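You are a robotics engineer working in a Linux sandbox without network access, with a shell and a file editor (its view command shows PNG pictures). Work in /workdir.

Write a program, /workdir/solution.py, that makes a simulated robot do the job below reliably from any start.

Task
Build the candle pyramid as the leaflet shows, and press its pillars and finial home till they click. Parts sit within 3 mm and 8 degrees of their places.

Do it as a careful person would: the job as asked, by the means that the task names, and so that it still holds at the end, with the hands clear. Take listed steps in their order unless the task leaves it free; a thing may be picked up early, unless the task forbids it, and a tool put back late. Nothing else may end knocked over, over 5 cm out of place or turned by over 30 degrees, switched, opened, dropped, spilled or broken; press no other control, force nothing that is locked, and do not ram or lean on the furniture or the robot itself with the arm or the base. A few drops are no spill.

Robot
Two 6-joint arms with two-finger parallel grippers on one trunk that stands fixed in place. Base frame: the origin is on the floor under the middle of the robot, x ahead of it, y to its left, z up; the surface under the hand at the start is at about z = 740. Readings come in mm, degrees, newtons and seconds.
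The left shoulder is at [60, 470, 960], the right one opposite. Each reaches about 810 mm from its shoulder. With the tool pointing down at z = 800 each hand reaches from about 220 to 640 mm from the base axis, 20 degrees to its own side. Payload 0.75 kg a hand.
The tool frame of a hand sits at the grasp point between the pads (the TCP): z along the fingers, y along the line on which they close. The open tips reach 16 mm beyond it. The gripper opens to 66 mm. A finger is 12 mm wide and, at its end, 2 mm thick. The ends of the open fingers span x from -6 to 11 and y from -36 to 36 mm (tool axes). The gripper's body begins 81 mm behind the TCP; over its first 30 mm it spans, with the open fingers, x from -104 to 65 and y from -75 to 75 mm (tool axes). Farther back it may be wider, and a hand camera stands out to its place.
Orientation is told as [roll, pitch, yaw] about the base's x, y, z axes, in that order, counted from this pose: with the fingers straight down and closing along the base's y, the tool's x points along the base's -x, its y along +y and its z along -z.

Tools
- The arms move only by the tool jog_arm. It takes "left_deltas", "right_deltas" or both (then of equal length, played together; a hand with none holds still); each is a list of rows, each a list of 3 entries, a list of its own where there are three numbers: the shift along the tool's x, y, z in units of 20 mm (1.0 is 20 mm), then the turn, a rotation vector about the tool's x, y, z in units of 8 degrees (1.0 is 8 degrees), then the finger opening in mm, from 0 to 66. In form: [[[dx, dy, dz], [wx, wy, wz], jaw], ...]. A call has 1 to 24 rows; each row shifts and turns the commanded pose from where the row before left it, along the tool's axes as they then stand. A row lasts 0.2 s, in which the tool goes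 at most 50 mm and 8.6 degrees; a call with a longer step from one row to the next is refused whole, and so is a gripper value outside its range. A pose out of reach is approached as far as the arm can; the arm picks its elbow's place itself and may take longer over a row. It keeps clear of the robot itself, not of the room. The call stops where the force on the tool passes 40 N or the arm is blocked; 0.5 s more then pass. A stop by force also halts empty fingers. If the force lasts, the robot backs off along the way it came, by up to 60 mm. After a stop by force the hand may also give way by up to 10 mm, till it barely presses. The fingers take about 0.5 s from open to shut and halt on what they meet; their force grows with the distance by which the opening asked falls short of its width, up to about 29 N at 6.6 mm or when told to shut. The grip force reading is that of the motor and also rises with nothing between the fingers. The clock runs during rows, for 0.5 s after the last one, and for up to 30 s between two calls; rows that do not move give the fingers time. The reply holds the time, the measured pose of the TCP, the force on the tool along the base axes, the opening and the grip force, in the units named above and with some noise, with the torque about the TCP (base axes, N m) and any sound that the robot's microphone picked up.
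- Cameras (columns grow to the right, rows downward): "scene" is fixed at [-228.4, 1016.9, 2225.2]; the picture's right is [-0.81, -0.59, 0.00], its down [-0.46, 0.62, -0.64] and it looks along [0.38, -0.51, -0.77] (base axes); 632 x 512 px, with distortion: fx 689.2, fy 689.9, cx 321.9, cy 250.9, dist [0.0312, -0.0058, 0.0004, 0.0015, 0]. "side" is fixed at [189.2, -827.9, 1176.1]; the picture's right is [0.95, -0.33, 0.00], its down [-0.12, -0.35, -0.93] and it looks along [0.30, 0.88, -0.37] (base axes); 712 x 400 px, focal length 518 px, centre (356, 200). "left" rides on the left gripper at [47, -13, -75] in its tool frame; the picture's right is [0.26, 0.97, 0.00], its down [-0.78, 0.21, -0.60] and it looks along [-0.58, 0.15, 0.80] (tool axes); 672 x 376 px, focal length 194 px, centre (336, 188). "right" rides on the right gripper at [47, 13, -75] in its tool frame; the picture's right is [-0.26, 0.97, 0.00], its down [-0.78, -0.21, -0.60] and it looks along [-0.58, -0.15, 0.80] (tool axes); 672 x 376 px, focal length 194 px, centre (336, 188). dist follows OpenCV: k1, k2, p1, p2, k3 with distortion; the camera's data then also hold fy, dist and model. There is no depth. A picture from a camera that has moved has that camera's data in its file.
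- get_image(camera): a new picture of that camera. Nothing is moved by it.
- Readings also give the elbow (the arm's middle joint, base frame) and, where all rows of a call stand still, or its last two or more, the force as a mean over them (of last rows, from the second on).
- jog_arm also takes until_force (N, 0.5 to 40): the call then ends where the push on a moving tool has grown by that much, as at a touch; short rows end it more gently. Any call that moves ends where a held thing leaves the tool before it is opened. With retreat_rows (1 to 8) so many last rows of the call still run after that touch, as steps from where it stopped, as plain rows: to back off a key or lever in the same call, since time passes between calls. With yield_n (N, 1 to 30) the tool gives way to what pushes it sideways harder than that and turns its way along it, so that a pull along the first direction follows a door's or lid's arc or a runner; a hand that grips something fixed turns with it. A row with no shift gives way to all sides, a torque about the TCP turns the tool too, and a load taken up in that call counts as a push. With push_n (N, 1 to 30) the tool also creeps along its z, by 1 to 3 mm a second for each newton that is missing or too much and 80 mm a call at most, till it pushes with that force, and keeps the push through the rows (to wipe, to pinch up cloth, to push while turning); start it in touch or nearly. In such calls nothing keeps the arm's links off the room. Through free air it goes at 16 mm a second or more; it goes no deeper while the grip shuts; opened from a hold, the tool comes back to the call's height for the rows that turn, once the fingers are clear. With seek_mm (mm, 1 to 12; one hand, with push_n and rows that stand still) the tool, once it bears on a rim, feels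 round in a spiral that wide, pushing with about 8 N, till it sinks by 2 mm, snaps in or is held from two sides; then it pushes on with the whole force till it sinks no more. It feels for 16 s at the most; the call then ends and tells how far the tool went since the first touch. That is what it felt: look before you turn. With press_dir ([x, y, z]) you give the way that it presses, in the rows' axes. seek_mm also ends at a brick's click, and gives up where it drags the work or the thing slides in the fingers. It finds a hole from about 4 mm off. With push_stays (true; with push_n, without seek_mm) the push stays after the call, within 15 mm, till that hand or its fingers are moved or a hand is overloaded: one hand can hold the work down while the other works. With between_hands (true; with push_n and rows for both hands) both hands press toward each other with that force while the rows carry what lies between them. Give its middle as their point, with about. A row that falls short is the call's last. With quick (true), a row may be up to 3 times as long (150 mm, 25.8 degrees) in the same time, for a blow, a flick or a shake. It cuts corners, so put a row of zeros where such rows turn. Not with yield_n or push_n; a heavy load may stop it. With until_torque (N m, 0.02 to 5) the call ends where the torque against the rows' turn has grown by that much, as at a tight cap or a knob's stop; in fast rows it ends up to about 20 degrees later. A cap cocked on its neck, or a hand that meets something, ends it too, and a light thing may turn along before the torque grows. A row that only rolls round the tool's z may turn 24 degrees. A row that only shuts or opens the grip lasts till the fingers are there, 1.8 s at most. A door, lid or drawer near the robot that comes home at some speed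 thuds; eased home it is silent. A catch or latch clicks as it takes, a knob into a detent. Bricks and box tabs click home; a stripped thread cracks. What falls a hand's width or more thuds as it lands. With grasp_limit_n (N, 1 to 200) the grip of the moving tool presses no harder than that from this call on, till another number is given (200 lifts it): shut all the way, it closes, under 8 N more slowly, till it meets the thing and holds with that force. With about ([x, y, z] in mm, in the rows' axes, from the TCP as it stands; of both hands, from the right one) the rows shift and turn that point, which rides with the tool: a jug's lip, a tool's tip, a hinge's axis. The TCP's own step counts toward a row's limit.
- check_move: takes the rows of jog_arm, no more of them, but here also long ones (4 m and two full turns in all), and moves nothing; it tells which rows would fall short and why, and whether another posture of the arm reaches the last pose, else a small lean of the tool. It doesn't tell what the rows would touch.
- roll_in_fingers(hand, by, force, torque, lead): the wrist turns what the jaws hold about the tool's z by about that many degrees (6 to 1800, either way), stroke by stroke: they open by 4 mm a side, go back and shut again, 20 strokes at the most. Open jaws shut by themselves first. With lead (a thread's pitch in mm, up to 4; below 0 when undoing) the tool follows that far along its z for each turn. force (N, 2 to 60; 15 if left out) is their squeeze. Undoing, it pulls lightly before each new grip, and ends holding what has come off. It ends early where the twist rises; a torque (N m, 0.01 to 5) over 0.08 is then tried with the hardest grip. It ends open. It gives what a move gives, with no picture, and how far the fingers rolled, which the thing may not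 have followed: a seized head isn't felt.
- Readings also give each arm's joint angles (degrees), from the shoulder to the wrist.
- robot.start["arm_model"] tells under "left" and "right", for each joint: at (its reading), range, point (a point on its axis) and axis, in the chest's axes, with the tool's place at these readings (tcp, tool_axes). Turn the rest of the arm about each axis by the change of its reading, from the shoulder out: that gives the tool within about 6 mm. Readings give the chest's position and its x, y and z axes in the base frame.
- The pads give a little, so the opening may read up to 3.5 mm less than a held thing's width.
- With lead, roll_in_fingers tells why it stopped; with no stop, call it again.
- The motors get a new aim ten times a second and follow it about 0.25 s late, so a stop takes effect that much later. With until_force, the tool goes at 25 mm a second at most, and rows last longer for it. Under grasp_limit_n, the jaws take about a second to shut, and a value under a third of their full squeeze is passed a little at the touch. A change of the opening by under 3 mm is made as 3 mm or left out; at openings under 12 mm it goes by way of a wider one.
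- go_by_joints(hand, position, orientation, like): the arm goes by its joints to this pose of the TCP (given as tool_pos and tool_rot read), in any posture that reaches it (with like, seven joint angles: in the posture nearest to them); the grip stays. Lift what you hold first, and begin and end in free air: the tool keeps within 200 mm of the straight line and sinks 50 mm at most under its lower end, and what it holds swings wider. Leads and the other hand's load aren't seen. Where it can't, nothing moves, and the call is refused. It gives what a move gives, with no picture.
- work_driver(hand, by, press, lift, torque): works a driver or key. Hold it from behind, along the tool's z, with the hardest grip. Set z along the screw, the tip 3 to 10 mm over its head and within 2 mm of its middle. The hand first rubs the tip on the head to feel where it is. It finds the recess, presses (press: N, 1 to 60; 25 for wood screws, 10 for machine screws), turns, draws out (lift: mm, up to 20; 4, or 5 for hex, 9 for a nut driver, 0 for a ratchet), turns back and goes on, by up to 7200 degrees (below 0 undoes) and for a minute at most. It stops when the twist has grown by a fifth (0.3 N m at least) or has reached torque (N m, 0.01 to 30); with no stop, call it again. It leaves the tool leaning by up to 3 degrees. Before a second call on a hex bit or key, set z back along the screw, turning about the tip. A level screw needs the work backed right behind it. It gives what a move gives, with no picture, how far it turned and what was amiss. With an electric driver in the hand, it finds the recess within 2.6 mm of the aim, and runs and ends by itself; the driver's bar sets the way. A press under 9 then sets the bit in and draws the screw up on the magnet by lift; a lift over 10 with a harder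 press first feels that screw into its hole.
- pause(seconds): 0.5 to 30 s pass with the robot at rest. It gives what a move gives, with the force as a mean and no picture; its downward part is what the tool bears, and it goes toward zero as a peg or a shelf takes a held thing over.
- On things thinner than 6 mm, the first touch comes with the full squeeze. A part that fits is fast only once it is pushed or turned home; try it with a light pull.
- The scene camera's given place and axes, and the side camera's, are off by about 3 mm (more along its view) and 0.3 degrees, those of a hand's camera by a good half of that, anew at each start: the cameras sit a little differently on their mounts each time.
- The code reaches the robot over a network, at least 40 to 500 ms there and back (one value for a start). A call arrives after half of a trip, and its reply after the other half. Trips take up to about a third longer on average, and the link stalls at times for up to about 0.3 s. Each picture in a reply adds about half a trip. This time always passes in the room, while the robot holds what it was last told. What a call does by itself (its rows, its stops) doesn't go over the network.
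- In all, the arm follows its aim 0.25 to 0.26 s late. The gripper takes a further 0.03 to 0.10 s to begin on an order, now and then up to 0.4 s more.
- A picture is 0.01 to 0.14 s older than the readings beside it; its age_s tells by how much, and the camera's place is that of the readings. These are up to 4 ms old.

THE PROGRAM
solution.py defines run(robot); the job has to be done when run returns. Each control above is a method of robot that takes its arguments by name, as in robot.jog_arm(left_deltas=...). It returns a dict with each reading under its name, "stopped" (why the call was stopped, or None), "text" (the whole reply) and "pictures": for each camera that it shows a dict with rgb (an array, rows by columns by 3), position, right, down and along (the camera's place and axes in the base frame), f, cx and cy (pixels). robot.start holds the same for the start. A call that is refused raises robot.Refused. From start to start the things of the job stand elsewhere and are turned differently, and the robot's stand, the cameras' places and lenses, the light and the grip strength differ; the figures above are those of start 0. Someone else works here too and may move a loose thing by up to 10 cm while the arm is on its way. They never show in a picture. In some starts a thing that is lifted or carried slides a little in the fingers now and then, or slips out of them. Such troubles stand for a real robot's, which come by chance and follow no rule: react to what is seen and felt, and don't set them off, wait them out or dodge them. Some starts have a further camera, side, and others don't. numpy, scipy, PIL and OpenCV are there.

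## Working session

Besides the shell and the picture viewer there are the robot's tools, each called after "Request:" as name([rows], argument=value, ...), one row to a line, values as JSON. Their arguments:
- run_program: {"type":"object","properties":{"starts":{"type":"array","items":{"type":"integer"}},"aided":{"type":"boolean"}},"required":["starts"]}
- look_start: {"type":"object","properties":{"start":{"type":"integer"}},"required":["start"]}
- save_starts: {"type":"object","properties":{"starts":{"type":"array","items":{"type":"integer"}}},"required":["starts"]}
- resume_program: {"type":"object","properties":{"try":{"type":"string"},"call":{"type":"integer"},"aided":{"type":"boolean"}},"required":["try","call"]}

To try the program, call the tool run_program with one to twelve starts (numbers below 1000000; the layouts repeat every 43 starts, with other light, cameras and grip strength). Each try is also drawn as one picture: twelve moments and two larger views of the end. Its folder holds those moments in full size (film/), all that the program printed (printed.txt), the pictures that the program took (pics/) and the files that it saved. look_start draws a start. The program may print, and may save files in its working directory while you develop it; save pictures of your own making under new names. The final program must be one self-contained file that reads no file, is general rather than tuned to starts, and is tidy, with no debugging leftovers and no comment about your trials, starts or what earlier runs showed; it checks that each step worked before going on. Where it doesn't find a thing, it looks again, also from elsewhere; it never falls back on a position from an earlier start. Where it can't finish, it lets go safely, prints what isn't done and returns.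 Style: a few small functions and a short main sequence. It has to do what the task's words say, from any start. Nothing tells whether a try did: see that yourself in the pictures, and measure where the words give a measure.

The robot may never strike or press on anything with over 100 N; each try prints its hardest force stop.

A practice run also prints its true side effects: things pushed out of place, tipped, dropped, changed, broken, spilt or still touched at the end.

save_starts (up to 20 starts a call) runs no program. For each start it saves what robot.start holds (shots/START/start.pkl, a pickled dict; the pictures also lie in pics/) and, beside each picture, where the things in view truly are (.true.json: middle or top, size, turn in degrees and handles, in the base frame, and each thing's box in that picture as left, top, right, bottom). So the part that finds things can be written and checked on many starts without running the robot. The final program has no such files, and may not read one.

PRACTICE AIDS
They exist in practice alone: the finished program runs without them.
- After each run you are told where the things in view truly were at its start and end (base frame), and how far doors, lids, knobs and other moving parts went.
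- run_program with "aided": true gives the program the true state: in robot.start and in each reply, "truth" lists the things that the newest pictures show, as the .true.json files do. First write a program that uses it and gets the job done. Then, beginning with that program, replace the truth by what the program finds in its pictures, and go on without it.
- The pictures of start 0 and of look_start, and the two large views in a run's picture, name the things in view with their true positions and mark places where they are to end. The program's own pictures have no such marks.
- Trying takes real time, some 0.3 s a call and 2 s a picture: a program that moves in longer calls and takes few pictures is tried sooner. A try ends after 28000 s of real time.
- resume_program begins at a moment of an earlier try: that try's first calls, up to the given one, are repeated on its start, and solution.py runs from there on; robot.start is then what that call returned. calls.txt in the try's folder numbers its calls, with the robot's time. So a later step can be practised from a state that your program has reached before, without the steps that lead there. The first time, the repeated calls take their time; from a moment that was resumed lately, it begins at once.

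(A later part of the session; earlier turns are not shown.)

```bash
cd /workdir; sed -n 1,420p src/p9_skills.py
```

```text
# ---------------------------------------------------------------- picking and placing

IN_HAND = (0.8, 0.3, 0.8, 1.2, 2.5, 1.2)
PLAY = {"base": (1.2, 1.2, 0, 0, 0, 0.8), "turntable": (0.2, 0.2, 0.1, 0.5, 0.5, 7), "pillar": (0, 0, 0, 0.3, 0.3, 0),
        "yoke": (0.6, 0.6, 0.1, 0.3, 0.3, 0.3), "hub": (0.3, 0.3, 0.1, 1, 1, 7), "vane": (0.15, 0.1, 0.15, 1, 0.5, 0.5)}
STANDING = ("turntable", "hub", "yoke", "candle")
SETBACKS, JUST_SHORT, ASKEW = 3, 16.0, 11.0
PECKS = [(0, 0), (0, 0), (0, 0), (0, 0), (-1, 0), (0, 1), (0, -1), (1, 0), (-1.8, 0), (0, 0)]
PRESS_FORCES = (8, 14, 20, 25, 30, 34)


def line_up(arm, T):
    """Bring the fingers into line with a pose, just short of it; returns the aim that makes up for the arm's lag."""
    aim = T
    for share in (0, 0.6, 0.6):
        aside = T[:3, :2] @ apply(inverse(T), arm.tool.T[:3, 3])[:2]
        if np.linalg.norm(aside) < 3:
            break
        log("  aside", aside)  #dev
        aim = shift(*-share * aside) @ aim
        arm.slide(aim @ shift(0, 0, -JUST_SHORT), 50)
    return aim


def close_in(shop, plan, part):
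    """Bring the open fingers round a part under the camera's eye."""
    arm, grip = plan.arm, plan.grip
    arm.work = part
    arm.failures.append(part.T @ grip.T)
    shop.travel(arm, exits(part.T @ grip.T)[0], grip.opening, part)
    for distance in (JUST_SHORT, 0):
        view = shop.look(arm)
        log("  near", part.kind, view.scores.get(part), step_between(arm.tool.T, part.T @ grip.T))  #dev
        if distance and shop.turn_round(view, part):
            raise Trouble("it lies the other way round")
        if not shop.track(view, part) and (distance or pooled(view.scores, [part])[1] < FAINT):
            raise Trouble("it isn't where it was", part)
        arm.grip = grip
        if distance:
            arm.slide(part.T @ grip.T @ shift(0, 0, -distance))
    arm.slide(line_up(arm, part.T @ grip.T), 50)
    for allowed in (1.6, 2.2, 6):
        log("  close", step_between(np.eye(4), inverse(arm.tool.T) @ part.T @ grip.T))  #dev
        if np.linalg.norm(apply(inverse(arm.tool.T), (part.T @ grip.T)[:3, 3]) * (0.8, 1.2, 0.7)) < allowed:
            return
        arm.slide(part.T @ grip.T, 50)
    raise Trouble("the fingers are held up")


def back_off(arm):
    """Open the fingers and draw them back."""
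    arm.set_opening(np.clip(arm.width + 5, arm.grip.opening, 66))
    arm.held = arm.grip = None
    arm.slide(exits(arm.tool.T)[0])


def grasp(shop, plan, part):
    """Shut the fingers on a part."""
    arm, grip = plan.arm, plan.grip
    if not arm:
        raise Trouble("no grip would do", part)
    close_in(shop, plan, part)
    arm.setbacks = 0
    arm.set_opening(0)
    log("  width", arm.width, arm.grip.width)  #dev
    if arm.empty or abs(arm.width + 1 - grip.width) > 3.5 * (1 if holder(shop, part) else grip.play):
        raise Trouble("the grip missed", part)


def take_hold(shop, arm, part):
    """Take a grasped part to ride with the hand, centred between the fingers."""
    grip, pads = arm.grip, arm.tool.T @ arm.grip.pads
    aside = (inverse(pads) @ part.T @ grip.T @ grip.pads)[1, 3]
    T = shift(*-aside * pads[:3, 1]) @ part.T @ grip.T @ inverse(grip.held)
    shop.settle(part, arm.tool, T, np.multiply(IN_HAND, grip.play), pads)
    arm.held, part.seat, part.clicked = part, None, False


def came_along(shop, view, stand, point):
    """Whether a view shows a stand to have been lifted at this point, by a part that sticks in it."""
    if pooled(view.scores, [stand])[1] > WELL_BORNE_OUT:
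        return False
    hinge = shift(*point) @ turn("z", bearing(stand.middle - point))
    guesses = [Body(stand.kind, shift(0, 0, rise) @ hinge @ turn("y", slope) @ inverse(hinge) @ stand.T)
               for rise, slope in ((0, 0), (30, 0), (30, 6))]
    others = [body for body in shop.bodies if stand not in body.lineage()]
    scores = [fit_alone(guess, shop.placed([view]), others, (8, 5, 3, 1.6, 0.9)) for guess in guesses]
    rise = apply(guesses[np.argmax(scores)].T @ inverse(stand.T), point)[2] - point[2]
    log("  along?", np.round(scores, 2), round(rise, 1))  #dev
    return max(scores) > BORNE_OUT and rise > 10


def pick(shop, plan, part):
    """Grip a part and lift it. A vane that then hangs askew may fall out, so it is to be laid down again."""
    arm, stand, rest = plan.arm, part.parent, part.local
    lift = max(LIFT, ENTRY[part.kind] + 10) if shop.one("base") in part.lineage() else LIFT
    grasp(shop, plan, part)
    take_hold(shop, arm, part)
    start = arm.tool.T
    arm.slide(shift(0, 0, lift) @ start, 90, free=False)
    view = watch(shop, arm)
    if stand and (came_along(shop, view, stand, (stand.T @ rest)[:3, 3])
                  or not shop.track(view, stand) and pooled(view.scores, shop.family(stand))[1] < 0.12):
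        arm.slide(start, 40, free=False)
        shop.settle(part, stand, stand.T @ rest, np.multiply(NUDGE, 0.3))
        arm.held = None
        raise Trouble("its stand came along", part)
    if part.kind == "vane" and angle_between(part.local[1, :3], plan.grip.held[:3, 1]) > ASKEW:
        log("  askew")  #dev
        arm.setbacks = SETBACKS
    arm.failures.clear()


def give_up_hold(arm, reason):
    """Stop the step; the held part has to be laid down and gripped anew."""
    arm.setbacks = SETBACKS
    raise Trouble(reason)


def watch(shop, arm, target=None):
    """Look at the held part and at what it is going onto; follow it if it has slid in the fingers."""
    part, pads = arm.held, arm.tool.T @ arm.grip.pads
    shop.belief.loosen(part, np.multiply(IN_HAND, 0.2), pads)
    before = part.local  #dev
    view = shop.look(arm)
    if arm.empty:
        raise Trouble("it slipped out of the fingers")
    if not (shop.track(view, part) or find_in_hand(shop, view, arm) or not target or watch_across(shop, arm)):
        give_up_hold(arm, "it has shifted in the fingers")
    if target and target.kind == "hub" and view.scores.get(target, (0,))[0] < 2 * SEEN:
        give_up_hold(arm, "it hides the hub")
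    log("  held", view.scores.get(part), step_between(before @ shift(*part.shape.middle), part.local @ shift(*part.shape.middle)), arm.width, view.scores.get(target))  #dev
    if target and not shop.track(view, target):
        raise Trouble(f"the {target.kind} isn't where it was", target)
    return view


def watch_across(shop, arm):
    """Let the other hand's camera tell how far the held part is from this hand's camera; returns whether it saw it."""
    part, pads = arm.held, arm.tool.T @ arm.grip.pads
    shop.belief.loosen(part, IN_HAND, pads)
    before = inverse(shop.one("base").T) @ part.T  #dev
    with contextlib.suppress(Trouble):
        view = shop.look_across(arm, part.T[:3, 3] + 5 * UP)
        if view:
            seen = shop.track(view, part) or find_in_hand(shop, view, arm)
            d = step_between(shop.one("base").T @ before, part.T); sight = unit((part.T[:3, 3] - arm.camera.T[:3, 3]) * [1, 1, 0]); M = np.array([sight, np.cross(UP, sight), UP])  #dev
            log("  ACROSS", part.kind, view.scores.get(part), M @ d[:3], M @ d[3:])  #dev
            return seen
    return False


def find_in_hand(shop, view, arm):
    """Find a held part again that has slid or swung far in the fingers."""
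    part, pads = arm.held, arm.tool.T @ arm.grip.pads
    swings = [turn("y", angle) for angle in (0, 20, -20, 45, -45)] + [turn("x", angle) for angle in (20, -20)]
    for drop, swing in itertools.product((0, 8, 16), swings):
        T = shift(0, 0, -drop) @ pads @ swing @ inverse(pads) @ part.T
        if shop.try_moved(view, part, inverse(part.T) @ T, SLIP, pads):
            return True
    return False


def hand_over(shop, giver):
    """Let the other hand take a roughly held vane, by its root if it can then put it in; returns that hand."""
    part, taker = giver.held, shop.other(giver)
    hold = giver.grip.but(held=inverse(part.local))

    def onward():
        return plan_onward(taker, part, seat_poses(shop, "vane"), shop.obstacles(part), hold)
    turn_rotor(shop, lambda: onward().cost)
    if (plan := onward()).cost > AWKWARD:
        plan = plan_relay(taker, hold)
    log("  onward", taker.side, round(plan.cost, 2), plan.arm and (plan.grip.width, (plan.grip.T @ plan.grip.pads)[:3, 3], plan.grip.T[:3, 2], hands_apart(hold, plan.grip)))  #dev
    meeting = plan_meeting(giver, taker, plan.grip, shop.obstacles(part), shop.outline) if plan.cost < AWKWARD + 2 else None
    if meeting is None:
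        give_up_hold(giver, "the hands can't meet")
    shop.travel(giver, meeting @ hold.held)
    watch(shop, giver)
    shop.belief.loosen(giver.tool, (3, 3, 3, 1, 1, 1))
    grasp(shop, plan, part)
    take_hold(shop, taker, part)
    shop.belief.loosen(part, np.multiply(IN_HAND, 1.5), taker.tool.T @ plan.grip.pads)
    taker.failures.clear()
    giver.held = None
    back_off(giver)
    view = shop.look(giver)
    shop.track(view, part)
    log("  given", view.scores.get(part))  #dev
    watch(shop, taker)
    return taker


def plan_carry(shop, arm, places, height):
    """The cost of bringing the held part down from this height to the place that suits the hold best, and its pose there."""
    part = arm.held
    visits = Visits(arm, arm.grip.but(T=inverse(part.local)), part, equal_poses(part, places), height)
    return visits.best(shop.obstacles(part))


def carry(shop, arm, places, target):
    """Bring the held part over one of some places; returns its index and the part's turn there, or None."""
    part = arm.held
    height = ENTRY[part.kind] + HOVER if target else LIFT
    end = plan_carry(shop, arm, places, height)[1]
    if end is None:
        return None
    k = min(range(len(places)), key=lambda k: np.linalg.norm(places[k][:3, 3] - end[:3, 3]))
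    log("  carry", k, arm.joints_for(end @ inverse(part.local)).round())  #dev
    shop.travel(arm, shift(0, 0, height) @ end @ inverse(part.local))
    watch(shop, arm, target)
    return k, inverse(places[k]) @ end


def feel(shop, arm, target, mouth):
    """Use a blocked part's touch on the rim of its mouth to tell how far away its foot is; returns whether it is there."""
    part, belief = arm.held, shop.belief
    unsettle(shop)
    belief.loosen(part, (1.5, 0.3, 1.5, 0.5, 1.5, 0.5), arm.tool.T @ arm.grip.pads)
    belief.loosen(arm.tool, (0.5, 0.5, 0.5, 0.2, 0.2, 0.2))
    before = (inverse(mouth()) @ part.T)[:3, 3]  #dev
    watch(shop, arm, target)
    foot, gap = part.T[:3, 3], (part.T - mouth())[2, 3]
    seen = (inverse(mouth()) @ part.T)[:3, 3]  #dev
    if -2.5 < gap < 4.5:
        belief.measure((belief.sensitivity(part, foot) - belief.sensitivity(target, foot))[2], -gap, 0.5)
    log("  FELT", part.kind, before, seen, (inverse(mouth()) @ part.T)[:3, 3], inverse(mouth())[:3, :3] @ unit(foot - arm.camera.T[:3, 3]))  #dev
    belief.loosen(arm.tool, (0.5, 0.5, 0.5, 0.2, 0.2, 0.2))
    return -2.5 < gap < 4.5


def thread(shop, arm, target, place, height, last):
    """Get the held part into the mouth of a hole that lies this high over its place, in light pecks.

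    A peck goes down in stages, each with the lag that shows a block. Through the last mouth it goes to the bottom.
    """
    part, on_rim = arm.held, True
    stages = [(4, 2.6), (8.5, 3.5)] if height > 12 else [(4, 2.6)]
    stages += [(height + 2.5, 8 if part.kind in PRESS_GRIPS else 6)] * last

    def mouth():
        return place() @ shift(0, 0, height)

    def move(aim, speed=80, free=False):
        """Move the part's foot to this offset from the mouth; returns by how much it misses that."""
        goal = shift(*aim) @ mouth()
        if np.linalg.norm((goal - part.T)[:2, 3]) > 12:
            raise Trouble("its place has moved")
        arm.slide(goal @ inverse(part.local), speed, free)
        log("  at", aim, step_between(goal, part.T), arm.force)  #dev
        return part.T[:3, 3] - goal[:3, 3]
    for peck, (ahead, across) in enumerate(PECKS):
        sight = unit((part.T[:3, 3] - arm.camera.T[:3, 3]) * [1, 1, 0])
        aim = ahead * sight + across * np.cross(UP, sight)
        for tries, rise in enumerate((8, 4, 3.6, 3.2, 3.2, 3.2)):
            miss = move(aim + UP * rise, free=rise + height > ENTRY[part.kind])
            if miss[2] > 8 and arm.force[2] > 6:
                raise Trouble("something is in the way", target)
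            if tries < 2:
                unseen = watch(shop, arm, target).scores.get(target, (0,))[0] < SEEN and target.kind != "spindle"
                if unseen or not tries and (peck > 1 or not on_rim):
                    watch_across(shop, arm)
                miss = (part.T - mouth())[:3, 3] - aim
            if tries and np.linalg.norm(miss[:2]) < 0.45 + 0.1 * tries:
                break
        if all(move(aim - UP * depth, 40)[2] < lag for depth, lag in stages):
            return
        log("  BLOCKED", part.kind, (ahead, across), round((part.T - mouth())[2, 3], 1))  #dev
        on_rim = feel(shop, arm, target, mouth)
    raise Trouble("it doesn't go in")


def let_go(shop, arm, part):
    """Leave a part where it is taken to be; returns whether it is then seen there."""
    arm.held = None
    back_off(arm)
    view = shop.look(arm)
    seen = shop.track(view, part)
    log("  left", view.scores.get(part), seen)  #dev
    return seen


def unsettle(shop):
    """Allow for the pyramid having been moved a little by a touch."""
    for body in shop.family(shop.one("base")):
        shop.belief.loosen(body, PLAY.get(body.kind, np.zeros(6)))


def holder(shop, part):
    return next((arm for arm in shop.arms if arm.held is part), None)


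def set_down(shop, part, *choices):
    """Take a held part to a place on the table from the first list that will do, or else put it down as it is held."""
    arm = holder(shop, part)
    for places in (*choices, places_as_held(shop, part)):
        if chosen := places and carry(shop, arm, places, None):
            break
    else:
        raise Trouble("there is no place to put it down")
    place = places[chosen[0]] @ chosen[1]
    arm.slide(shift(0, 0, 6) @ place @ inverse(part.local), 80)
    arm.slide(shift(0, 0, -3) @ place @ inverse(part.local), 40, free=False)
    if arm.force[2] > 10:
        arm.slide(shift(0, 0, 0.5) @ arm.tool.T, 40, free=False)
    shop.settle(part, None, part.T, (1, 1, 1, 3, 3, 3), shift(*part.middle))
    if not let_go(shop, arm, part):
        raise Trouble("it didn't stay where it was put", part)


def free_spots(shop, part):
    """A few spots for a part that are well clear of the other things."""
    xy = np.mgrid[300:620:20, -480:481:20].reshape(2, -1).T
    others = np.vstack([apply(body.T, body.shape.skin(8)[0]) for body in shop.bodies if body is not part])
    room = cKDTree(others[others[:, 2] > BOARD_Z + 1, :2]).query(xy)[0] - part.shape.radius
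    ways = 0.9 * part.shape.radius * (np.array(list(np.ndindex(3, 3))) - 1)
    floors = [floor_heights(shop.bodies, xy + way) for way in ways]
    room[(np.ptp(floors, axis=0) > 0) | (floors[4] > BOARD_Z) | ~shop.on_table(xy, part.shape.radius + 15)] = -1
    worth = np.minimum(room, 50) + np.minimum(np.linalg.norm(xy - shop.one("base").T[:2, 3], axis=1), 260) / 3
    worth -= np.linalg.norm(xy - part.middle[:2], axis=1) / 15 + np.abs(xy[:, 0] - 420) / 10
    if arm := holder(shop, part):
        worth -= np.maximum(np.linalg.norm(xy - arm.stand.T[:2, 3], axis=1) - 460, 0) / 2
    spots = []
    for _ in range(3):
        k = np.where(room > 4, worth, -np.inf).argmax()
        spots += [shift(*xy[k], floors[4][k])] if room[k] > 4 else []
        room[np.linalg.norm(xy - xy[k], axis=1) < 90] = -1
    return spots


def resting_places(shop, part):
    """Poses in which a part could be put down and would stay."""
    places = [spot @ T for spot in free_spots(shop, part) for T in resting_poses(part.kind, 45)]
    if part.kind == "vane":
        return [T for T in places if T[2, 1] < -0.95]
    return [T for T in places if (T[2, 2] > 0.99) == (part.kind in STANDING) or part.kind == "finial"]


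def places_as_held(shop, part):
    """Poses in which a held part or the fingertips would just touch the table, with the hand pointing down."""
    places = []
    for heading, tilt, roll in itertools.product(range(0, 360, 45), (0, 25), (-35, 0, 35)):
        tool = tool_pose(0, 0, 0, heading, tilt) @ turn("x", roll)
        T = tool @ part.local
        low = min(apply(T, part.shape.vertices)[:, 2].min(), apply(tool, hand_shape(40).vertices)[:, 2].min() - 4)
        places.append(shift(*-apply(T, part.shape.middle)[:2], -low) @ T)
    return [spot @ T for spot in free_spots(shop, part) for T in places]


def obstacles_with(shop, part, *more):
    """All known things but a part, and these further ones."""
    return Obstacles([body for body in shop.bodies if body is not part] + list(more))


def plan_aside(shop, part, places, *more):
    """The best plan for laying a part in one of some places, by any grip, if these further things stood in the way."""
    return plan_transfer(shop.arms, part, places, obstacles_with(shop, part, *more), ANY_GRIPS[part.kind])


def handy_places(shop, part, seats=None):
    """Ever longer lists of resting places, by the ease of taking a part from there to one of some seats.

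    Without seats, what counts is the ease of picking it up beside the pyramid.
    """
    places = resting_places(shop, part)
    obstacles = shop.obstacles(part) if seats else obstacles_with(shop, part, Body("pyramid", shop.one("base").T))
    grips = [grip for grip in passing_grips() if grip.cost < 0.5] if part.kind == "vane" else None
    costs = [plan_transfer(shop.arms, Body(part.kind, T), seats or [T], obstacles, grips).cost for T in places]
    limits = [min(min(costs, default=0) + margin, AWKWARD) for margin in (1.5, 3, AWKWARD)] + [np.inf]
    return [[T for T, cost in zip(places, costs) if cost <= limit] for limit in limits]


def plan_laying(shop, part, choices):
    """A plan for laying a part in a place from the first list for which that is easy, or else just for picking it up."""
    plans = (plan_aside(shop, part, places) for places in choices if places)
    return next((plan for plan in plans if plan.cost < AWKWARD + 2), None) or plan_aside(shop, part, [part.T])


def lay_handier(shop, part, seats):
    """Lay a part down so that it can better be taken to one of some seats; returns whether there was such a way."""
    choices = handy_places(shop, part, seats)
    plan = plan_laying(shop, part, choices) if choices[-2] else Plan()
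    log("  handier", part.kind, [len(places) for places in choices], round(plan.cost, 2), plan.arm and plan.grip.width)  #dev
    if plan.arm:
        pick(shop, plan, part)
        set_down(shop, part, *choices)
    return plan.arm is not None


def stand_up(shop, part):
    """Stand a lying part on its foot, or else lay it handier for that."""
    places = [T for T in resting_places(shop, part) if T[2, 2] > 0.99]
    plan = plan_aside(shop, part, places)
    log("  stand up", round(plan.cost, 2), plan.arm and (plan.arm.side, (plan.grip.T @ plan.grip.pads)[:3, 3], plan.grip.T[:3, 2]))  #dev
    if plan.cost < AWKWARD or not lay_handier(shop, part, places):
        pick(shop, plan, part)
        set_down(shop, part, places)


def hemmed_in(shop, part):
    """Whether a loose part can be taken now, but hardly once the pyramid stands beside it."""
    base = shop.one("base")
    if part.parent or np.linalg.norm(part.middle - base.middle) > 240:
        return False
    places = resting_places(shop, part)
    now, later = (plan_aside(shop, part, places, *more).cost for more in ([], [Body("pyramid", base.T)]))
    return later > max(now + 2, AWKWARD)


def lay_aside(shop, part):
    """Lay a part somewhere that is well clear of the other things."""
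    choices = handy_places(shop, part)
    if not holder(shop, part):
        pick(shop, plan_laying(shop, part, choices), part)
    set_down(shop, part, *choices)


def clear_way(shop, part):
    """Lay aside a thing that keeps the hands from a part; returns whether there was such a thing."""
    loose = [body for body in shop.bodies if body.kind in SEATS and body.seat is None and body is not part]
```

```bash
cd /workdir; sed -n 420,800p src/p9_skills.py
```

```text
    loose = [body for body in shop.bodies if body.kind in SEATS and body.seat is None and body is not part]
    for other in sorted(loose, key=lambda body: np.linalg.norm(body.middle - part.middle))[:4]:
        if (plan_transfer(shop.arms, part, [part.T], shop.obstacles(part, other), ANY_GRIPS[part.kind]).arm
                and plan_aside(shop, other, resting_places(shop, other)).arm):
            log("  clear", other.kind)  #dev
            lay_aside(shop, other)
            return True
    return False


# ---------------------------------------------------------------- the pyramid

HANDY, AWKWARD, TRIES = 4.5, 7.0, 10
SEAT = 15.8
YOKE_TOP = TABLE_Z + SEAT + 124
SEATS = {
    "turntable": ("base", [shift(0, 0, SEAT)]),
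    "fir": ("turntable", [shift(0, 0, PLATE) @ FIGURE_SOCKETS[0]]),
    "toadstool": ("turntable", [shift(0, 0, PLATE) @ FIGURE_SOCKETS[1]]),
    "snowman": ("turntable", [shift(0, 0, PLATE) @ FIGURE_SOCKETS[2]]),
    "candle": ("base", [shift(*at, SEAT) for at in CUPS]),
    "pillar": ("base", [shift(*at, SEAT) for at in PILLAR_SOCKETS]),
    "yoke": ("base", [shift(0, 0, SEAT + 114)]),
    "spindle": ("turntable", [shift(0, 0, PLATE)]),
    "hub": ("spindle", [shift(0, 0, 121.7)]),
    "vane": ("hub", [shift(0, 0, 19) @ slot for slot in SLOTS]),
    "finial": ("hub", [shift(0, 0, 19)]),
}


def seat_pose(shop, kind, k):
    """Where a part of this kind belongs, as the things that hold it now stand."""
    parent, seats = SEATS[kind]
    T = shop.one(parent).T @ seats[k]
    if kind == "yoke":
        a, b = (apply(pillar.T, UP * 114) for pillar in sorted(shop.all("pillar"), key=lambda pillar: pillar.seat))
        return shift(*(a + b) / 2) @ turn("z", bearing(a - b))
    if kind == "spindle":
        axis = apply(shop.one("yoke").T, UP * 5) - T[:3, 3]
        return pose(T[:3, 3], Rotation.align_vectors([axis], [T[:3, 2]])[0].as_matrix() @ T[:3, :3])
    return T


def carrier(shop, kind):
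    """The thing with which a seated part of this kind moves."""
    return shop.one("yoke" if kind == "spindle" else SEATS[kind][0])


def free_seats(shop, kind):
    return [k for k in range(len(SEATS[kind][1])) if all(part.seat != k for part in shop.all(kind))]


def sits(shop, part, k):
    """Whether a part is where it belongs."""
    x, y, z = apply(inverse(seat_pose(shop, part.kind, k)), part.T[:3, 3])
    tilt = angle_between(seat_pose(shop, part.kind, k)[:3, 2], part.T[:3, 2])
    math.hypot(x, y) < 12 and log("SITS", part.kind, np.array([x, y, z, tilt]))  #dev
    return math.hypot(x, y) < 4.5 and -6 < z < (5 if part.kind in PRESS_GRIPS else 2.5) and tilt < 6.5


def seat_poses(shop, kind):
    return [seat_pose(shop, kind, k) for k in free_seats(shop, kind)]


def best_plan(shop, parts):
    """The part that is best taken to a free seat next, and the plan for it."""
    seats = seat_poses(shop, parts[0].kind)
    plans = [(part, plan_transfer(shop.arms, part, seats, shop.obstacles(part))) for part in parts]
    return min(plans, key=lambda option: option[1].cost)


def spin_rotor(shop, angle):
    """Turn the rotor by one of its vanes, with a free hand; returns whether there was a way."""
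    hub = shop.one("hub")
    vanes = [vane for vane in shop.all("vane") if vane.seat is not None]
    arms, spin = [arm for arm in shop.arms if not arm.held], hub.T @ turn("z", angle) @ inverse(hub.T)
    obstacles = shop.obstacles(*vanes, *(arm.held for arm in shop.arms))

    def arc(vane, grip):
        return [hub.T @ turn("z", share * angle) @ vane.local @ grip.T for share in np.linspace(0, 1, 9)]
    plans = [(vane, plan_transfer([arm], vane, [spin @ vane.T], obstacles, ROOT_GRIPS)) for vane in vanes for arm in arms]
    plans = [(vane, plan) for vane, plan in plans if plan.arm and plan.arm.can_trace(arc(vane, plan.grip))]
    vane, plan = min(plans, key=lambda option: option[1].cost, default=(None, Plan()))
    log("  rotor", angle, plan.cost)  #dev
    if arm := plan.arm:
        close_in(shop, plan, vane)
        arm.set_opening(plan.grip.width + 4)
        arm.trace(arc(vane, plan.grip)[1:], 40, free=False)
        hub.local = hub.local @ turn("z", angle)
        unsettle(shop)
        back_off(arm)
        shop.track(shop.look(arm), vane)
    return arm is not None


def turn_rotor(shop, cost, most=AWKWARD - 1):
    """Turn the rotor if the next step, whose cost this tells, is awkward and would then cost this much at most."""
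    for _ in range(4):
        now, costs = cost(), {}
        for angle in (30, -30, 60, -60, 90, -90, 120, -120, 150, -150, 180) if now > AWKWARD else ():
            if abs(angle) / 60 < min(costs.values(), default=np.inf) - 2:
                with turned_by(shop.one("hub"), angle):
                    if (then := cost()) < min(now - 1.5, most):
                        costs[angle] = then + abs(angle) / 60
        now > AWKWARD and log("  turns", round(now, 1), {k: round(v, 1) for k, v in costs.items()})  #dev
        steps = dict.fromkeys(float(np.clip(angle, -60, 60)) for angle in sorted(costs, key=costs.get))
        if not any(spin_rotor(shop, step) for step in steps):
            return


def plan_passing(shop, vanes, grips):
    """The vane that is best picked up by one of these grips for the other hand to take, and the plan for that."""
    def sequel(grip):
        return 0.0 if grip in passing_grips() else min(1 + plan_relay(None, grip).cost / 2, 5)
    plans = [(vane, plan_transfer(shop.arms, vane, [vane.T], shop.obstacles(vane), grips, sequel)) for vane in vanes]
    vane, plan = min(plans, key=lambda option: option[1].cost, default=(None, Plan()))
    log("PASS", len(grips), round(plan.cost, 2), plan.arm and (plan.arm.side, plan.grip.width, (plan.grip.T @ plan.grip.pads)[:3, 3], (vane.T @ plan.grip.T)[:3, 2], plan.grip.play))  #dev
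    return vane, plan


def plan_vane(shop, vanes):
    """The vane that is best picked up next, to be put in or passed on, and the plan for that; the rotor may be turned for it.

    Vanes that are easily passed on go first, while there is a choice of slots for the other hand.
    """
    passed, passing = plan_passing(shop, [vane for vane in vanes if not vane.parent], passing_grips())
    if passing.cost < HANDY:
        if plan_onward(shop.other(passing.arm), passed, seat_poses(shop, "vane"), shop.obstacles(passed)).cost < HANDY:
            return passed, passing
    turn_rotor(shop, lambda: best_plan(shop, vanes)[1].cost)
    vane, plan = best_plan(shop, vanes)
    log("PLAN vane", plan.arm and plan.arm.side, round(plan.cost, 2), *([(plan.grip.T @ plan.grip.pads)[:3, 3], plan.grip.T[:3, 2], plan.arm.joints_for(vane.T @ plan.grip.T).round()] if plan.arm else []))  #dev
    if plan.cost < AWKWARD + 1:
        return vane, plan
    return min((passed, passing), plan_passing(shop, vanes, [grip.but(rough=True) for grip in ANY_GRIPS["vane"]]),
               key=lambda option: option[1].cost)


def take_next(shop, parts):
    """Pick up one of these like parts, or else make one handier to take; returns whether there was a way."""
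    kind = parts[0].kind
    if kind == "finial" and parts[0].T[2, 2] < 0.9:
        stand_up(shop, parts[0])
        return True
    part, plan = (plan_vane if kind == "vane" else best_plan)(shop, parts)
    kind == "vane" or log("PLAN", kind, plan.arm and plan.arm.side, round(plan.cost, 2), *([(plan.grip.T @ plan.grip.pads)[:3, 3], plan.grip.T[:3, 2], plan.arm.joints_for(part.T @ plan.grip.T).round()] if plan.arm else []))  #dev
    if kind != "vane" and plan.cost > AWKWARD and any(lay_handier(shop, other, seat_poses(shop, kind)) for other in parts):
        return True
    if plan.arm:
        pick(shop, plan, part)
    return plan.arm is not None


def ready_vane(shop, arm):
    """Pass a held vane between the hands and turn the rotor till it can be put in; returns the hand that then holds it."""
    for _ in range(3):
        if arm.grip.rough and arm.setbacks < SETBACKS:
            arm = hand_over(shop, arm)
    if not arm.grip.rough and arm.setbacks < SETBACKS:
        turn_rotor(shop, lambda: plan_carry(shop, arm, seat_poses(shop, "vane"), ENTRY["vane"] + HOVER)[0], AWKWARD + 2)
    return arm


def put_in(shop, arm):
    """Put the held part into a free seat, or else lay it down."""
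    part, entry = arm.held, ENTRY[arm.held.kind]
    target, free = shop.one(SEATS[part.kind][0]), free_seats(shop, part.kind)
    if part.kind == "vane":
        arm = ready_vane(shop, arm)
    chosen = not arm.grip.rough and arm.setbacks < SETBACKS and carry(shop, arm, seat_poses(shop, part.kind), target)
    if not chosen:
        return lay_aside(shop, part)
    k, spin = free[chosen[0]], chosen[1]

    def place():
        return seat_pose(shop, part.kind, k) @ spin
    if part.kind == "spindle":
        thread(shop, arm, shop.one("yoke"), place, entry, last=False)
    thread(shop, arm, target, place, 19.5 if part.kind == "spindle" else entry, last=True)
    proud = 1.5 * (part.kind in PRESS_GRIPS and not part.clicked)
    lean = 0.4 if part.kind in ("spindle", "yoke") else 1.5
    shop.settle(part, carrier(shop, part.kind), place() @ shift(0, 0, proud),
                (0.4, 0.4, 1 + proud / 2, lean, lean, lean), place() @ shift(0, 0, entry))
    unsettle(shop)
    if not let_go(shop, arm, part):
        raise Trouble("it didn't stay in its place", part)
    if not sits(shop, part, k):
        raise Trouble("it doesn't sit right")
    part.seat = k


def fit_part(shop, parts):
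    """Put one of these like parts into its place, unless it is there already."""
    if not any(arm.held for arm in shop.arms):
        for part, k in itertools.product(parts, free_seats(shop, parts[0].kind)):
            if sits(shop, part, k):
                shop.settle(part, carrier(shop, part.kind), part.T, np.multiply(ROUGHLY, 0.4)).seat = k
                return
        if not (take_next(shop, parts) or clear_way(shop, parts[0])):
            raise Trouble("no grip would do", parts[0])
    for arm in [arm for arm in shop.arms if arm.held]:
        if arm.held in parts:
            put_in(shop, arm)
        else:
            lay_aside(shop, arm.held)


def press_home(shop, part):
    """Press a pillar down by its shoulders, or the finial by its point between the fingertips, till it clicks."""
    plan = plan_transfer(shop.arms, part, [part.T], shop.obstacles(part), PRESS_GRIPS[part.kind])
    log("PRESS", part.kind, plan.arm and plan.arm.side, round(plan.cost, 2), *([plan.grip.T[:3, 2], plan.arm.joints_for(part.T @ plan.grip.T).round()] if plan.arm else []))  #dev
    if not plan.arm:
        raise Trouble("no grip would do")
    arm = plan.arm
    close_in(shop, plan, part)
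    shop.belief.loosen(part, (0.4, 0.4, 2, 1, 1, 0))
    unsettle(shop)
    below = shift(0, 0, -10) @ arm.tool.T
    if part.kind == "pillar":
        arm.set_opening(0)
    else:
        arm.slide(below, 40, free=False)
    log("  width", arm.width, arm.tool.T[2, 3] - below[2, 3])  #dev
    if not arm.empty and arm.tool.T[2, 3] > below[2, 3] + 1:
        with contextlib.suppress(Trouble):
            arm.push_down(PRESS_FORCES, 9)
    back_off(arm)
    shop.track(shop.look(arm), part)
    sits(shop, part, part.seat)  #dev
    if not part.clicked:
        raise Trouble("it didn't click")


def base_spot(shop):
    """A place for the base that both arms reach well, and to which it can be slid clear of the other things."""
    xy = np.mgrid[330:600:6, -120:140:6].reshape(2, -1).T
    xy = xy[shop.on_table(xy, 102)]
    ways = np.linspace(xy, shop.one("base").T[:2, 3], 8, endpoint=False)
    cost = sum((np.maximum(np.linalg.norm(xy - SHOULDERS[side][:2], axis=1) - easy, 0) / 50) ** 2
               for side, easy in (("left", 520), ("right", 560)))
    for body in shop.bodies:
        if body.kind != "base" and not holder(shop, body):
            gaps = cKDTree(apply(body.T, body.shape.skin(8)[0])[:, :2]).query(ways)[0] - 98
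            cost += 10 * np.maximum(10 - gaps.min(0), 0) + (body.kind not in SUPPORTS) * np.maximum(60 - gaps[0], 0) / 20
    return xy[cost.argmin()]


def place_base(shop, base):
    """Slide the base, which is too heavy to lift at arm's length, to where both arms can build on it."""
    spot = base_spot(shop)
    if np.linalg.norm(base.T[:2, 3] - spot) > 20 or abs(bearing(base.T[:3, 0]) % 180 - 135) > 25:
        places = [shift(*spot, TABLE_Z) @ turn("z", yaw) for yaw in (-45, -37, -53)]
        plan = plan_transfer(shop.arms, base, places, shop.obstacles(base))
        grasp(shop, plan, base)
        arm, hold = plan.arm, inverse(base.T) @ plan.arm.tool.T
        end = min(equal_poses(base, places), key=lambda T: strain(arm.joints_for(T @ hold)))
        log("  slide", arm.side, step_between(base.T, end), arm.joints_for(end @ hold).round())  #dev
        try:
            arm.slide(shift(0, 0, 4) @ end @ hold, 80, free=False)
        finally:
            shop.settle(base, None, laid_flat(arm.tool.T @ inverse(hold)), np.multiply(FLAT, (0.3, 0.3, 1, 1, 1, 2)))
        log("  slid", step_between(end @ hold, arm.tool.T), arm.force)  #dev
        if not let_go(shop, arm, base):
            raise Trouble("it didn't stay where it was put", base)
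    base.seat = 0


def next_step(shop):
    """The first step of the leaflet that isn't done: its name, a function and what that works on."""
    base = shop.one("base")
    if len(shop.family(base)) == 1:
        if base.seat is None:
            return "the base", place_base, base
        for part in shop.all("vane") + shop.all("finial") if not holder(shop, shop.one("turntable")) else ():
            if holder(shop, part) or hemmed_in(shop, part):
                return "making room for the pyramid", lay_aside, part
    for kind in SEATS:
        if kind in DEV.get("skip", ()):  #dev
            continue  #dev
        loose = [part for part in shop.all(kind) if part.seat is None]
        for part in shop.all(kind):
            if kind in PRESS_GRIPS and part.seat is not None and not part.clicked:
                return f"the click of {kind} {len(shop.all(kind)) - len(loose)}", press_home, part
        if loose:
            return f"{kind} {len(shop.all(kind)) - len(loose) + 1}", fit_part, loose
    return None


def recover(shop, suspect):
    """Get the hands clear after some trouble, and look for what may have got lost."""
    suspects = [suspect] if suspect and not holder(shop, suspect) else []
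    for arm in sorted(shop.arms, key=lambda arm: arm.held is not None):
        with contextlib.suppress(Trouble):
            if arm.held:
                arm.set_opening(0)
            if arm.held and arm.empty:
                suspects.append(arm.held)
                shop.lose(arm.held)
                arm.held = None
            if arm.held:
                arm.setbacks += 1
                threaded = arm.held.kind == "spindle" and np.linalg.norm((arm.held.T - shop.one("base").T)[:2, 3]) < 20
                arm.slide(shift(0, 0, max(25, threaded * (YOKE_TOP + 12 - arm.held.T[2, 3]))) @ arm.tool.T, 80, free=False)
            elif arm.grip:
                back_off(arm)
    for body in suspects:
        shop.look_again(body)


def build(shop):
    """Work through the leaflet; returns the name of the step that couldn't be done, if any."""
    tries = collections.Counter()
    while step := next_step(shop):
        name, action, subject = step
        tries[name] += 0.5
        dev_step(shop, name)  #dev
        if tries[name] > TRIES or not shop.find_missing():
            return name
        try:
            action(shop, subject)
        except Trouble as trouble:
            log("TROUBLE", name, trouble)  #dev
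            print(f"Setback with {name}: {trouble}.")
            tries[name] += 0.5
            recover(shop, trouble.suspect)
    return None


def inspect(shop):
    """Look at the pyramid from all round; returns the parts that aren't seen in their places."""
    parts = [body for body in shop.things if body.kind in SEATS and body.seat is not None]
    shares = collections.defaultdict(list)
    for view in shop.look_at(shop.one("base").T[:3, 3] + UP * 110, 210, shop.arms):
        for kind in SPINNING:
            shop.track(view, shop.one(kind))
        for part, (count, share) in matches(view, shop.around(view.arm), parts).items():
            shares[part] += [share] if count >= SEEN else []
    log("INSPECT", [(part.kind, np.round(shares[part], 2)) for part in parts])  #dev
    return [part for part in parts if max(shares[part], default=1) < BORNE_OUT or not sits(shop, part, part.seat)]


def mend(shop):
    """Put back small parts that have come out of place; returns what is still amiss, if anything."""
    amiss = inspect(shop)
    if amiss and all(part.kind in ("fir", "toadstool", "snowman", "candle", "vane") for part in amiss):
        for part in amiss:
            part.seat = None
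            shop.look_again(part)
        if undone := build(shop):
            return undone
        amiss = inspect(shop)
    return ", ".join(f"the seat of a {part.kind}" for part in amiss)


def clear_hands(shop):
    """Lay down what is still held, and take the hands away."""
    for arm in shop.arms:
        with contextlib.suppress(Trouble):
            if arm.held:
                lay_aside(shop, arm.held)
        with contextlib.suppress(Trouble):
            if arm.grip:
                back_off(arm)
        with contextlib.suppress(Trouble):
            shop.go(arm, own_side(arm, *PARKED))


def find_things(shop):
    """Survey the table, if need be again from elsewhere; returns whether that worked."""
    for offset in ((0, 0, 0, 0, 0), (-20, 30, 30, 10, 5)):
        with contextlib.suppress(Trouble):
            shop.survey(offset)
            return shop.find_missing()
    return False


def run(robot):
    shop = Workshop(robot)
    undone = build(shop) or mend(shop) if find_things(shop) else "finding all the parts"
    clear_hands(shop)
    print(f"Not done: {undone}, and what comes after." if undone else "The pyramid is built.")
```

```bash
cd /tmp; cat t96.py; echo ------; cat t92.py; echo ------; cat ed.py; cat /workdir/src/p5_arm.py
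```

```text
from t92 import *
for c in pickle.load(open('/tmp/meet.pkl','rb')):
    g,t,grip,ob,table,cur=pickle.loads(c);out=[]
    for kw in (dict(),dict(xs=(300,345,390,425,460),ys=range(-220,276,55)),dict(xs=(300,345,390,425,460),ys=range(-220,276,55),zs=(900,960,1020))):
        costs,depth,mid,h=land(g,t,grip,ob,table,**kw);far=np.linalg.norm(mid[:,:2]-cur[3],axis=1)
        total=costs+(np.maximum(100-depth,0)+np.maximum(150-far,0))/40+np.linalg.norm(mid-g.held.middle,axis=1)/250
        cost,k=cheapest(total,h,1)
        out.append('%4.1f (%d,%d,%d) d%d f%d'%(costs[k],*mid[k],depth[k],far[k]))
    print(cur[1],cur[3],g.side[0],g.grip.width,grip.width,g.held.middle.round(),' | '.join(out))
------
from ck import *
def land(giver, taker, grip, obstacles, table,xs=(300,345,390,460),ys=range(-220,221,55),zs=(960,1020)):
    part, turns = giver.held, [turn("z", roll) for roll in range(0, 360, 30)]
    spots = [shift(x, y, z) for x in xs for y in ys for z in zs]
    leans = [tool_pose(0, 0, 0, heading, tilt) @ T for heading in FULL_TURN for tilt in (15, 35, 55, 70) for T in turns]
    poses = (np.array(spots)[:, None] @ np.array(leans)).reshape(-1, 4, 4) @ inverse(grip.T)
    hands = [(giver, poses @ inverse(part.local)), (taker, poses @ grip.T)]
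    mid=poses[:, :3, :3] @ part.shape.middle + poses[:, :3, 3]
    depth=depth_inside(table, mid[:,:2]);costs=0*depth
    for arm, tools in hands:
        costs += np.maximum(strain(arm.joints_for(tools)), strain(arm.joints_for(exits(tools)[0])))
        costs += 8 * np.maximum(tools[:, 2, 2] + 0.4, 0) + np.abs(tools[:, 2, 3] - 940) / 100 + reluctance(arm, tools)
    def hindrance(k):
        shapes = [(part.shape, poses[k])] + [(hand_shape(20), tools[k]) for _, tools in hands]
        return 0.0 if all(obstacles.clearance(*placed) > 20 for placed in shapes) else np.inf
    return costs,depth,mid,hindrance
if __name__=='__main__':
  for c in pickle.load(open('/tmp/meet.pkl','rb')):
    g,t,grip,ob,table,cur=pickle.loads(c)
    costs,depth,mid,h=land(g,t,grip,ob,table);far=np.linalg.norm(mid[:,:2]-cur[3],axis=1)
    T=plan_meeting(g,t,grip,ob,table) if 0 else None
    out=[]
    for m,r in ((0,0),(40,0),(70,0),(100,0),(40,130),(70,130),(100,130)):
        cost,k=cheapest(np.where((depth>m)&(far>r),costs,np.inf),h,1)
        out.append('%4.1f %s'%(cost,'' if k is None else '(%d,%d,%d)'%tuple(mid[k])))
    print(cur[1],cur[2],cur[3],g.side[0],g.grip.width,grip.width,' | '.join(out))
------
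def sub(p,*pairs):
    p='/workdir/src/'+p;s=open(p).read()
    for a,b in pairs:
        assert s.count(a)==1,(p,a,s.count(a))
        s=s.replace(a,b)
    open(p,'w').write(s)
def between(p,a,b,new):
    p='/workdir/src/'+p;s=open(p).read();i=s.index(a);j=s.index(b,i) if b else len(s)
    open(p,'w').write(s[:i]+new+s[j:])
# ---------------------------------------------------------------- arms

SHOULDERS = {"left": (60, 470, 960), "right": (60, -470, 960)}
JOINT_LOW = np.array([-120, -95, 20, -168, 16, -168])
JOINT_HIGH = np.array([120, 68, 168, 168, 120, 168])
JOINT_SLACK = np.array([5, 1.5, 6, 8, 8, 8])
JOINT_AXES = (2, 1, 1, 0, 1, 0)
UPPER_ARM, FOREARM, HAND = (60, 0, 300), 300, 199.7
STIFFNESS = np.array([43, 265, 227, 78, 37, 10.4])
ARM_MODEL_ERROR = (0.25, 0.25, 0.25, 0.07, 0.07, 0.07)
EMPTY = 0.5


class Trouble(Exception):
    """A step that didn't work out, with the thing that may be elsewhere than it was thought to be."""

    def __init__(self, text, suspect=None):
        super().__init__(text)
        self.suspect = suspect


def joint_frames(q):
    """The frames of the six joints and of the tool, seen from the shoulder."""
    links = (turn("z", q[0]), turn("y", q[1]), shift(*UPPER_ARM) @ turn("y", q[2] - 90),
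             shift(FOREARM) @ turn("x", q[3]), turn("y", q[4]), turn("x", q[5]), shift(HAND) @ turn("y", 90))
    return list(itertools.accumulate(links, np.matmul))


def joint_jacobian(q):
    """The tool's step (mm and degrees) per degree of each joint."""
    *frames, tool = joint_frames(q)
    axes = np.array([F[:3, k] for F, k in zip(frames, JOINT_AXES)])
    levers = tool[:3, 3] - np.array(frames)[:, :3, 3]
    return np.c_[np.radians(np.cross(axes, levers)), axes].T


def joint_solution(T):
    """Joints for tool poses seen from the shoulder, with the wrist bent down (out of reach: a straight arm)."""
    x, y, z = np.moveaxis(T[..., :3, 3] - HAND * T[..., :3, 2], -1, 0)
    upper, offset = math.hypot(*UPPER_ARM), math.atan2(UPPER_ARM[0], UPPER_ARM[2])
    waist, reach = np.arctan2(y, x), np.sqrt(x * x + y * y + z * z)
    lift = np.arccos(np.clip((upper ** 2 + reach ** 2 - FOREARM ** 2) / (2 * upper * reach), -1, 1))
    elbow = np.arccos(np.clip((reach ** 2 - upper ** 2 - FOREARM ** 2) / (2 * upper * FOREARM), -1, 1)) + offset
    shoulder = np.arctan2(np.hypot(x, y), z) - lift - offset
    slope = shoulder + elbow
    along = np.stack([np.cos(waist) * np.sin(slope), np.sin(waist) * np.sin(slope), np.cos(slope)], -1)
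    across = np.stack([-np.sin(waist), np.cos(waist), 0 * waist], -1)
    M = np.stack([along, across, np.cross(along, across)], -2) @ T[..., :3, :3]
    wrist = [np.arctan2(M[..., 1, 2], -M[..., 2, 2]), np.arccos(np.clip(M[..., 0, 2], -1, 1)),
             np.arctan2(M[..., 0, 1], -M[..., 0, 0])]
    return np.degrees(np.stack([waist, shoulder, elbow, *wrist], -1))


def friction_band(q):
    """Middle and half width of the band by which the motors' aim leads the joints (degrees)."""
    _, _, elbow, wrist, _, _, tool = joint_frames(q)
    levers = np.array([elbow[:3, 3], wrist[:3, 3] - elbow[:3, 3], 80 * tool[:3, 2]])
    loads = np.cross(UP, levers) / 100
    shoulder_load, elbow_load = np.array([[1, 0.8, 0.3], [0, 0.8, 0.3]]) @ loads @ elbow[:3, 1]
    middle = [0, -0.27 * shoulder_load, -0.15 * elbow_load, -0.6 * loads[2] @ wrist[:3, 0], 0, 0]
    return np.array(middle), np.array([0.11, 0.19 * max(shoulder_load, 1.5), 0.41, 0.08, 0.17, 0.04])


def rows_between(poses, opening):
    """The rows of jog_arm that lead through these tool poses."""
    steps = [step_between(np.eye(4), inverse(A) @ B) for A, B in zip(poses, poses[1:])]
    return [[(s[:3] / 20).tolist(), (s[3:] / 8).tolist(), float(opening)] for s in steps]


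class Linkage(Node):
    """The six joints, whose unknowns are the offsets of their readings."""

    def __init__(self, parent):
        super().__init__(np.eye(4), parent)
        self.q, self.offsets = np.zeros(6), np.zeros(6)

    def spread(self):
        return self.parent.spread() @ joint_jacobian(self.q + self.offsets)

    def correct(self, step):
        self.offsets = self.offsets + step
        self.local = joint_frames(self.q + self.offsets)[-1]


class Arm:
    """An arm with its gripper and camera. Joint values are readings; poses are estimates of the true ones."""

    def __init__(self, robot, side, belief):
        self.robot, self.side, self.belief = robot, side, belief
        self.stand = belief.reset(Node(shift(*SHOULDERS[side])), (5, 5, 5, 0.4, 0.4, 0.4))
        self.linkage = belief.reset(Linkage(self.stand), (0.7, 0.5, 0.5, 3, 3, 3))
        self.tool = belief.reset(Node(np.eye(4), self.linkage), ARM_MODEL_ERROR)
        self.mounts = [inverse(self.read_pose(robot.start)) @ camera_pose(robot.start["pictures"][side])]
        self.camera = belief.reset(Node(self.mounts[0], self.tool), (1.3, 1.3, 1.3, 0.2, 0.2, 0.2))
        self.fingers = [Body(kind, np.eye(4), self.tool) for kind in ("finger", "other finger")]
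        self.palm = Body("palm", np.eye(4), self.tool)
        self.read(robot.start)
        self.opening, self.gain, self.trim = 66.0, 1.0, np.zeros((2, 6))
        self.work = self.held = self.grip = None
        self.setbacks, self.failures = 0, []
        self.aim, self.astray = self.q + friction_band(self.q)[0], False

    @property
    def q(self):
        return self.linkage.q

    @property
    def empty(self):
        """Whether the shut fingers hold nothing."""
        return self.width < EMPTY

    def read_pose(self, reply):
        spin = Rotation.from_euler("xyz", reply[self.side + "_tool_rot"], degrees=True).as_matrix()
        return pose(reply[self.side + "_tool_pos"], spin * [-1, 1, -1])

    def read(self, reply):
        self.width, self.force = reply[self.side + "_width"], np.array(reply[self.side + "_contact_force"])
        for finger, sign in zip(self.fingers, (1, -1)):
            finger.local = shift(0, sign * self.width / 2)
        self.reading = self.read_pose(reply)
        self.take_pose(self.reading)

    def take_pose(self, T):
        self.assume(joint_solution(inverse(shift(*SHOULDERS[self.side])) @ T))

    def assume(self, q):
        self.belief.fade(self.tool, math.exp(-(np.linalg.norm(q - self.q) + 1) / 25), ARM_MODEL_ERROR)
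        self.linkage.q = q
        self.linkage.correct(np.zeros(6))

    def pose_at(self, q):
        return self.stand.T @ joint_frames(q + self.linkage.offsets)[-1] @ self.tool.local

    def joints_for(self, T):
        return joint_solution(inverse(self.stand.T) @ T @ inverse(self.tool.local)) - self.linkage.offsets

    def lead(self, q, heading):
        """By how much the aim has to lead joints that move in these directions (-1 to 1)."""
        middle, half = friction_band(q)
        return middle + self.trim[0] + heading * (half + self.trim[1])

    def follow(self, path, speed=230.0, free=True):
        """Go through joint waypoints at about this speed (mm/s). Moves in free air improve the friction model."""
        if (np.minimum(path[-1] - JOINT_LOW, JOINT_HIGH - path[-1]) < -JOINT_SLACK).any():
            raise Trouble("out of reach")
        aims, points = [self.aim], [self.q, *path]
            heading = np.clip((b - a) / 0.05, -1, 1)
            aims += [a + self.lead(a, heading), b + self.lead(b, heading)]
        self.jog(paced(aims, speed))
        error = points[-1] - self.q
        dev_follow(self, error, heading, free)  #dev
        if free and (self.astray or np.abs(error).max() > 1.5):
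            self.aim, self.astray = self.aim - 0.7 * error, False
        elif free:
            self.trim += np.clip(error, -0.4, 0.4) * [0.2 + 0 * heading, 0.06 * heading]

    def can_trace(self, poses):
        """Whether the tool can go through a series of close poses without a joint's having to unwind."""
        return np.abs(np.diff(self.joints_for(np.array(poses)), axis=0)).max() < 90

    def trace(self, poses, speed, free):
        """Move the tool through a series of close poses."""
        if not self.can_trace([self.tool.T, *poses]):
            raise Trouble("out of reach")
        self.follow([self.joints_for(T) for T in poses], speed, free)

    def slide(self, T, speed=120.0, free=True):
        """Move the tool along a straight line."""
        step = step_between(self.tool.T, T)
        shares = np.linspace(0, 1, 2 + int(np.linalg.norm(step / (15, 15, 15, 6, 6, 6))))[1:]
        self.trace([nudged(self.tool.T, share * step) for share in shares], speed, free)

    def push_down(self, forces, give):
        """Push straight down at the fingertips, ever harder, till there is a click or the tool sinks by too much."""
        start, drift = self.tool.T, np.zeros(6)
        for force in forces:
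            sunk = start[2, 3] - self.tool.T[2, 3]
            if self.work.clicked or sunk > give:
                break
            q = self.joints_for(shift(0, 0, -sunk) @ start)
            drift += 0.6 * (q - self.q)
            levers = np.degrees(lever(12 * start[:3, 2]) @ joint_jacobian(q + self.linkage.offsets))[2] / 1000
            bend = np.degrees(-force * levers / STIFFNESS)
            aims = paced([self.aim, q + drift + bend + self.lead(q, np.tanh(3 * bend))], 70)
            self.jog(aims + aims[-1:] * 2)
            log("  push", force, "bend", bend, "force", self.force, "moved", step_between(start, self.tool.T), "dq", self.q - q, self.width)  #dev
        self.follow([self.q], 90, free=False)

    def jog(self, aims):
        """Send the motors through these aims, one row each."""
        for k in range(0, len(aims), 24):
            poses = [joint_frames(q)[-1] for q in [self.aim, *aims[k:k + 24]]]
            try:
                reply = self.robot.jog_arm(**{self.side + "_deltas": rows_between(poses, self.opening)})
            except self.robot.Refused as refusal:
                raise Trouble(str(refusal)) from refusal
            self.aim = aims[k:k + 24][-1]
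            if self.work and re.search("heard:.*(snap|click)", reply["text"]):
                self.work.clicked = True
            self.read(reply)
            if reply["stopped"] or "out of reach" in reply["text"]:
                middle, half = friction_band(self.q)
                self.aim, self.astray = self.q + np.clip(0, middle - half, middle + half), True
                raise Trouble(reply["stopped"] or "out of reach")

    def set_opening(self, opening):
        self.opening = opening
        self.jog([self.aim] * 2)

    def picture(self):
        picture = self.robot.get_image(camera=self.side)["pictures"][self.side]
        self.mounts.append(inverse(self.reading) @ camera_pose(picture))
        mount = nudged(self.mounts[0], np.mean([step_between(self.mounts[0], M) for M in self.mounts], 0))
        self.take_pose(camera_pose(picture) @ inverse(mount))
        return picture

    def view(self, picture, q):
        """The view of a picture that was taken at these joints."""
        view = View(picture, self.gain)
        view.arm, view.q = self, q
        return self.place(view)

    def place(self, view):
        """Give a view the pose that is now believed for it, with the fingers and what they hold."""
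        now = self.tool.T
        then = self.pose_at(view.q) @ inverse(now)
        view.T = then @ self.camera.T
        view.hand = [Body(body.kind, then @ body.T) for body in self.fingers + [self.held] if body]
        return view


def paced(points, speed, swing=7.8):
    """Joint values, one per row, along straight joint paths through the points, with a soft start and end."""
    dense = np.vstack([points[0]] + [np.linspace(a, b, 2 + int(np.abs(b - a).max() / 6))[1:]
                                     for a, b in zip(points, points[1:])])
    poses = [joint_frames(q)[-1] for q in dense]
    steps = np.array([step_between(A, B) for A, B in zip(poses, poses[1:])])
    effort = np.max([np.linalg.norm(steps[:, :3], axis=1) / (0.2 * speed), np.linalg.norm(steps[:, 3:], axis=1) / swing,
                     np.abs(np.diff(dense, axis=0)).max(1) / 12], 0)
    ends = np.r_[0, np.cumsum(effort + 1e-6)]
    count = math.ceil(ends[-1] + 1)
    shares = np.r_[0.5, np.ones(count - 2), 0.5]
    at = np.cumsum(shares) / shares.sum() * ends[-1]
    return list(np.array([np.interp(at, ends, column) for column in dense.T]).T)
```

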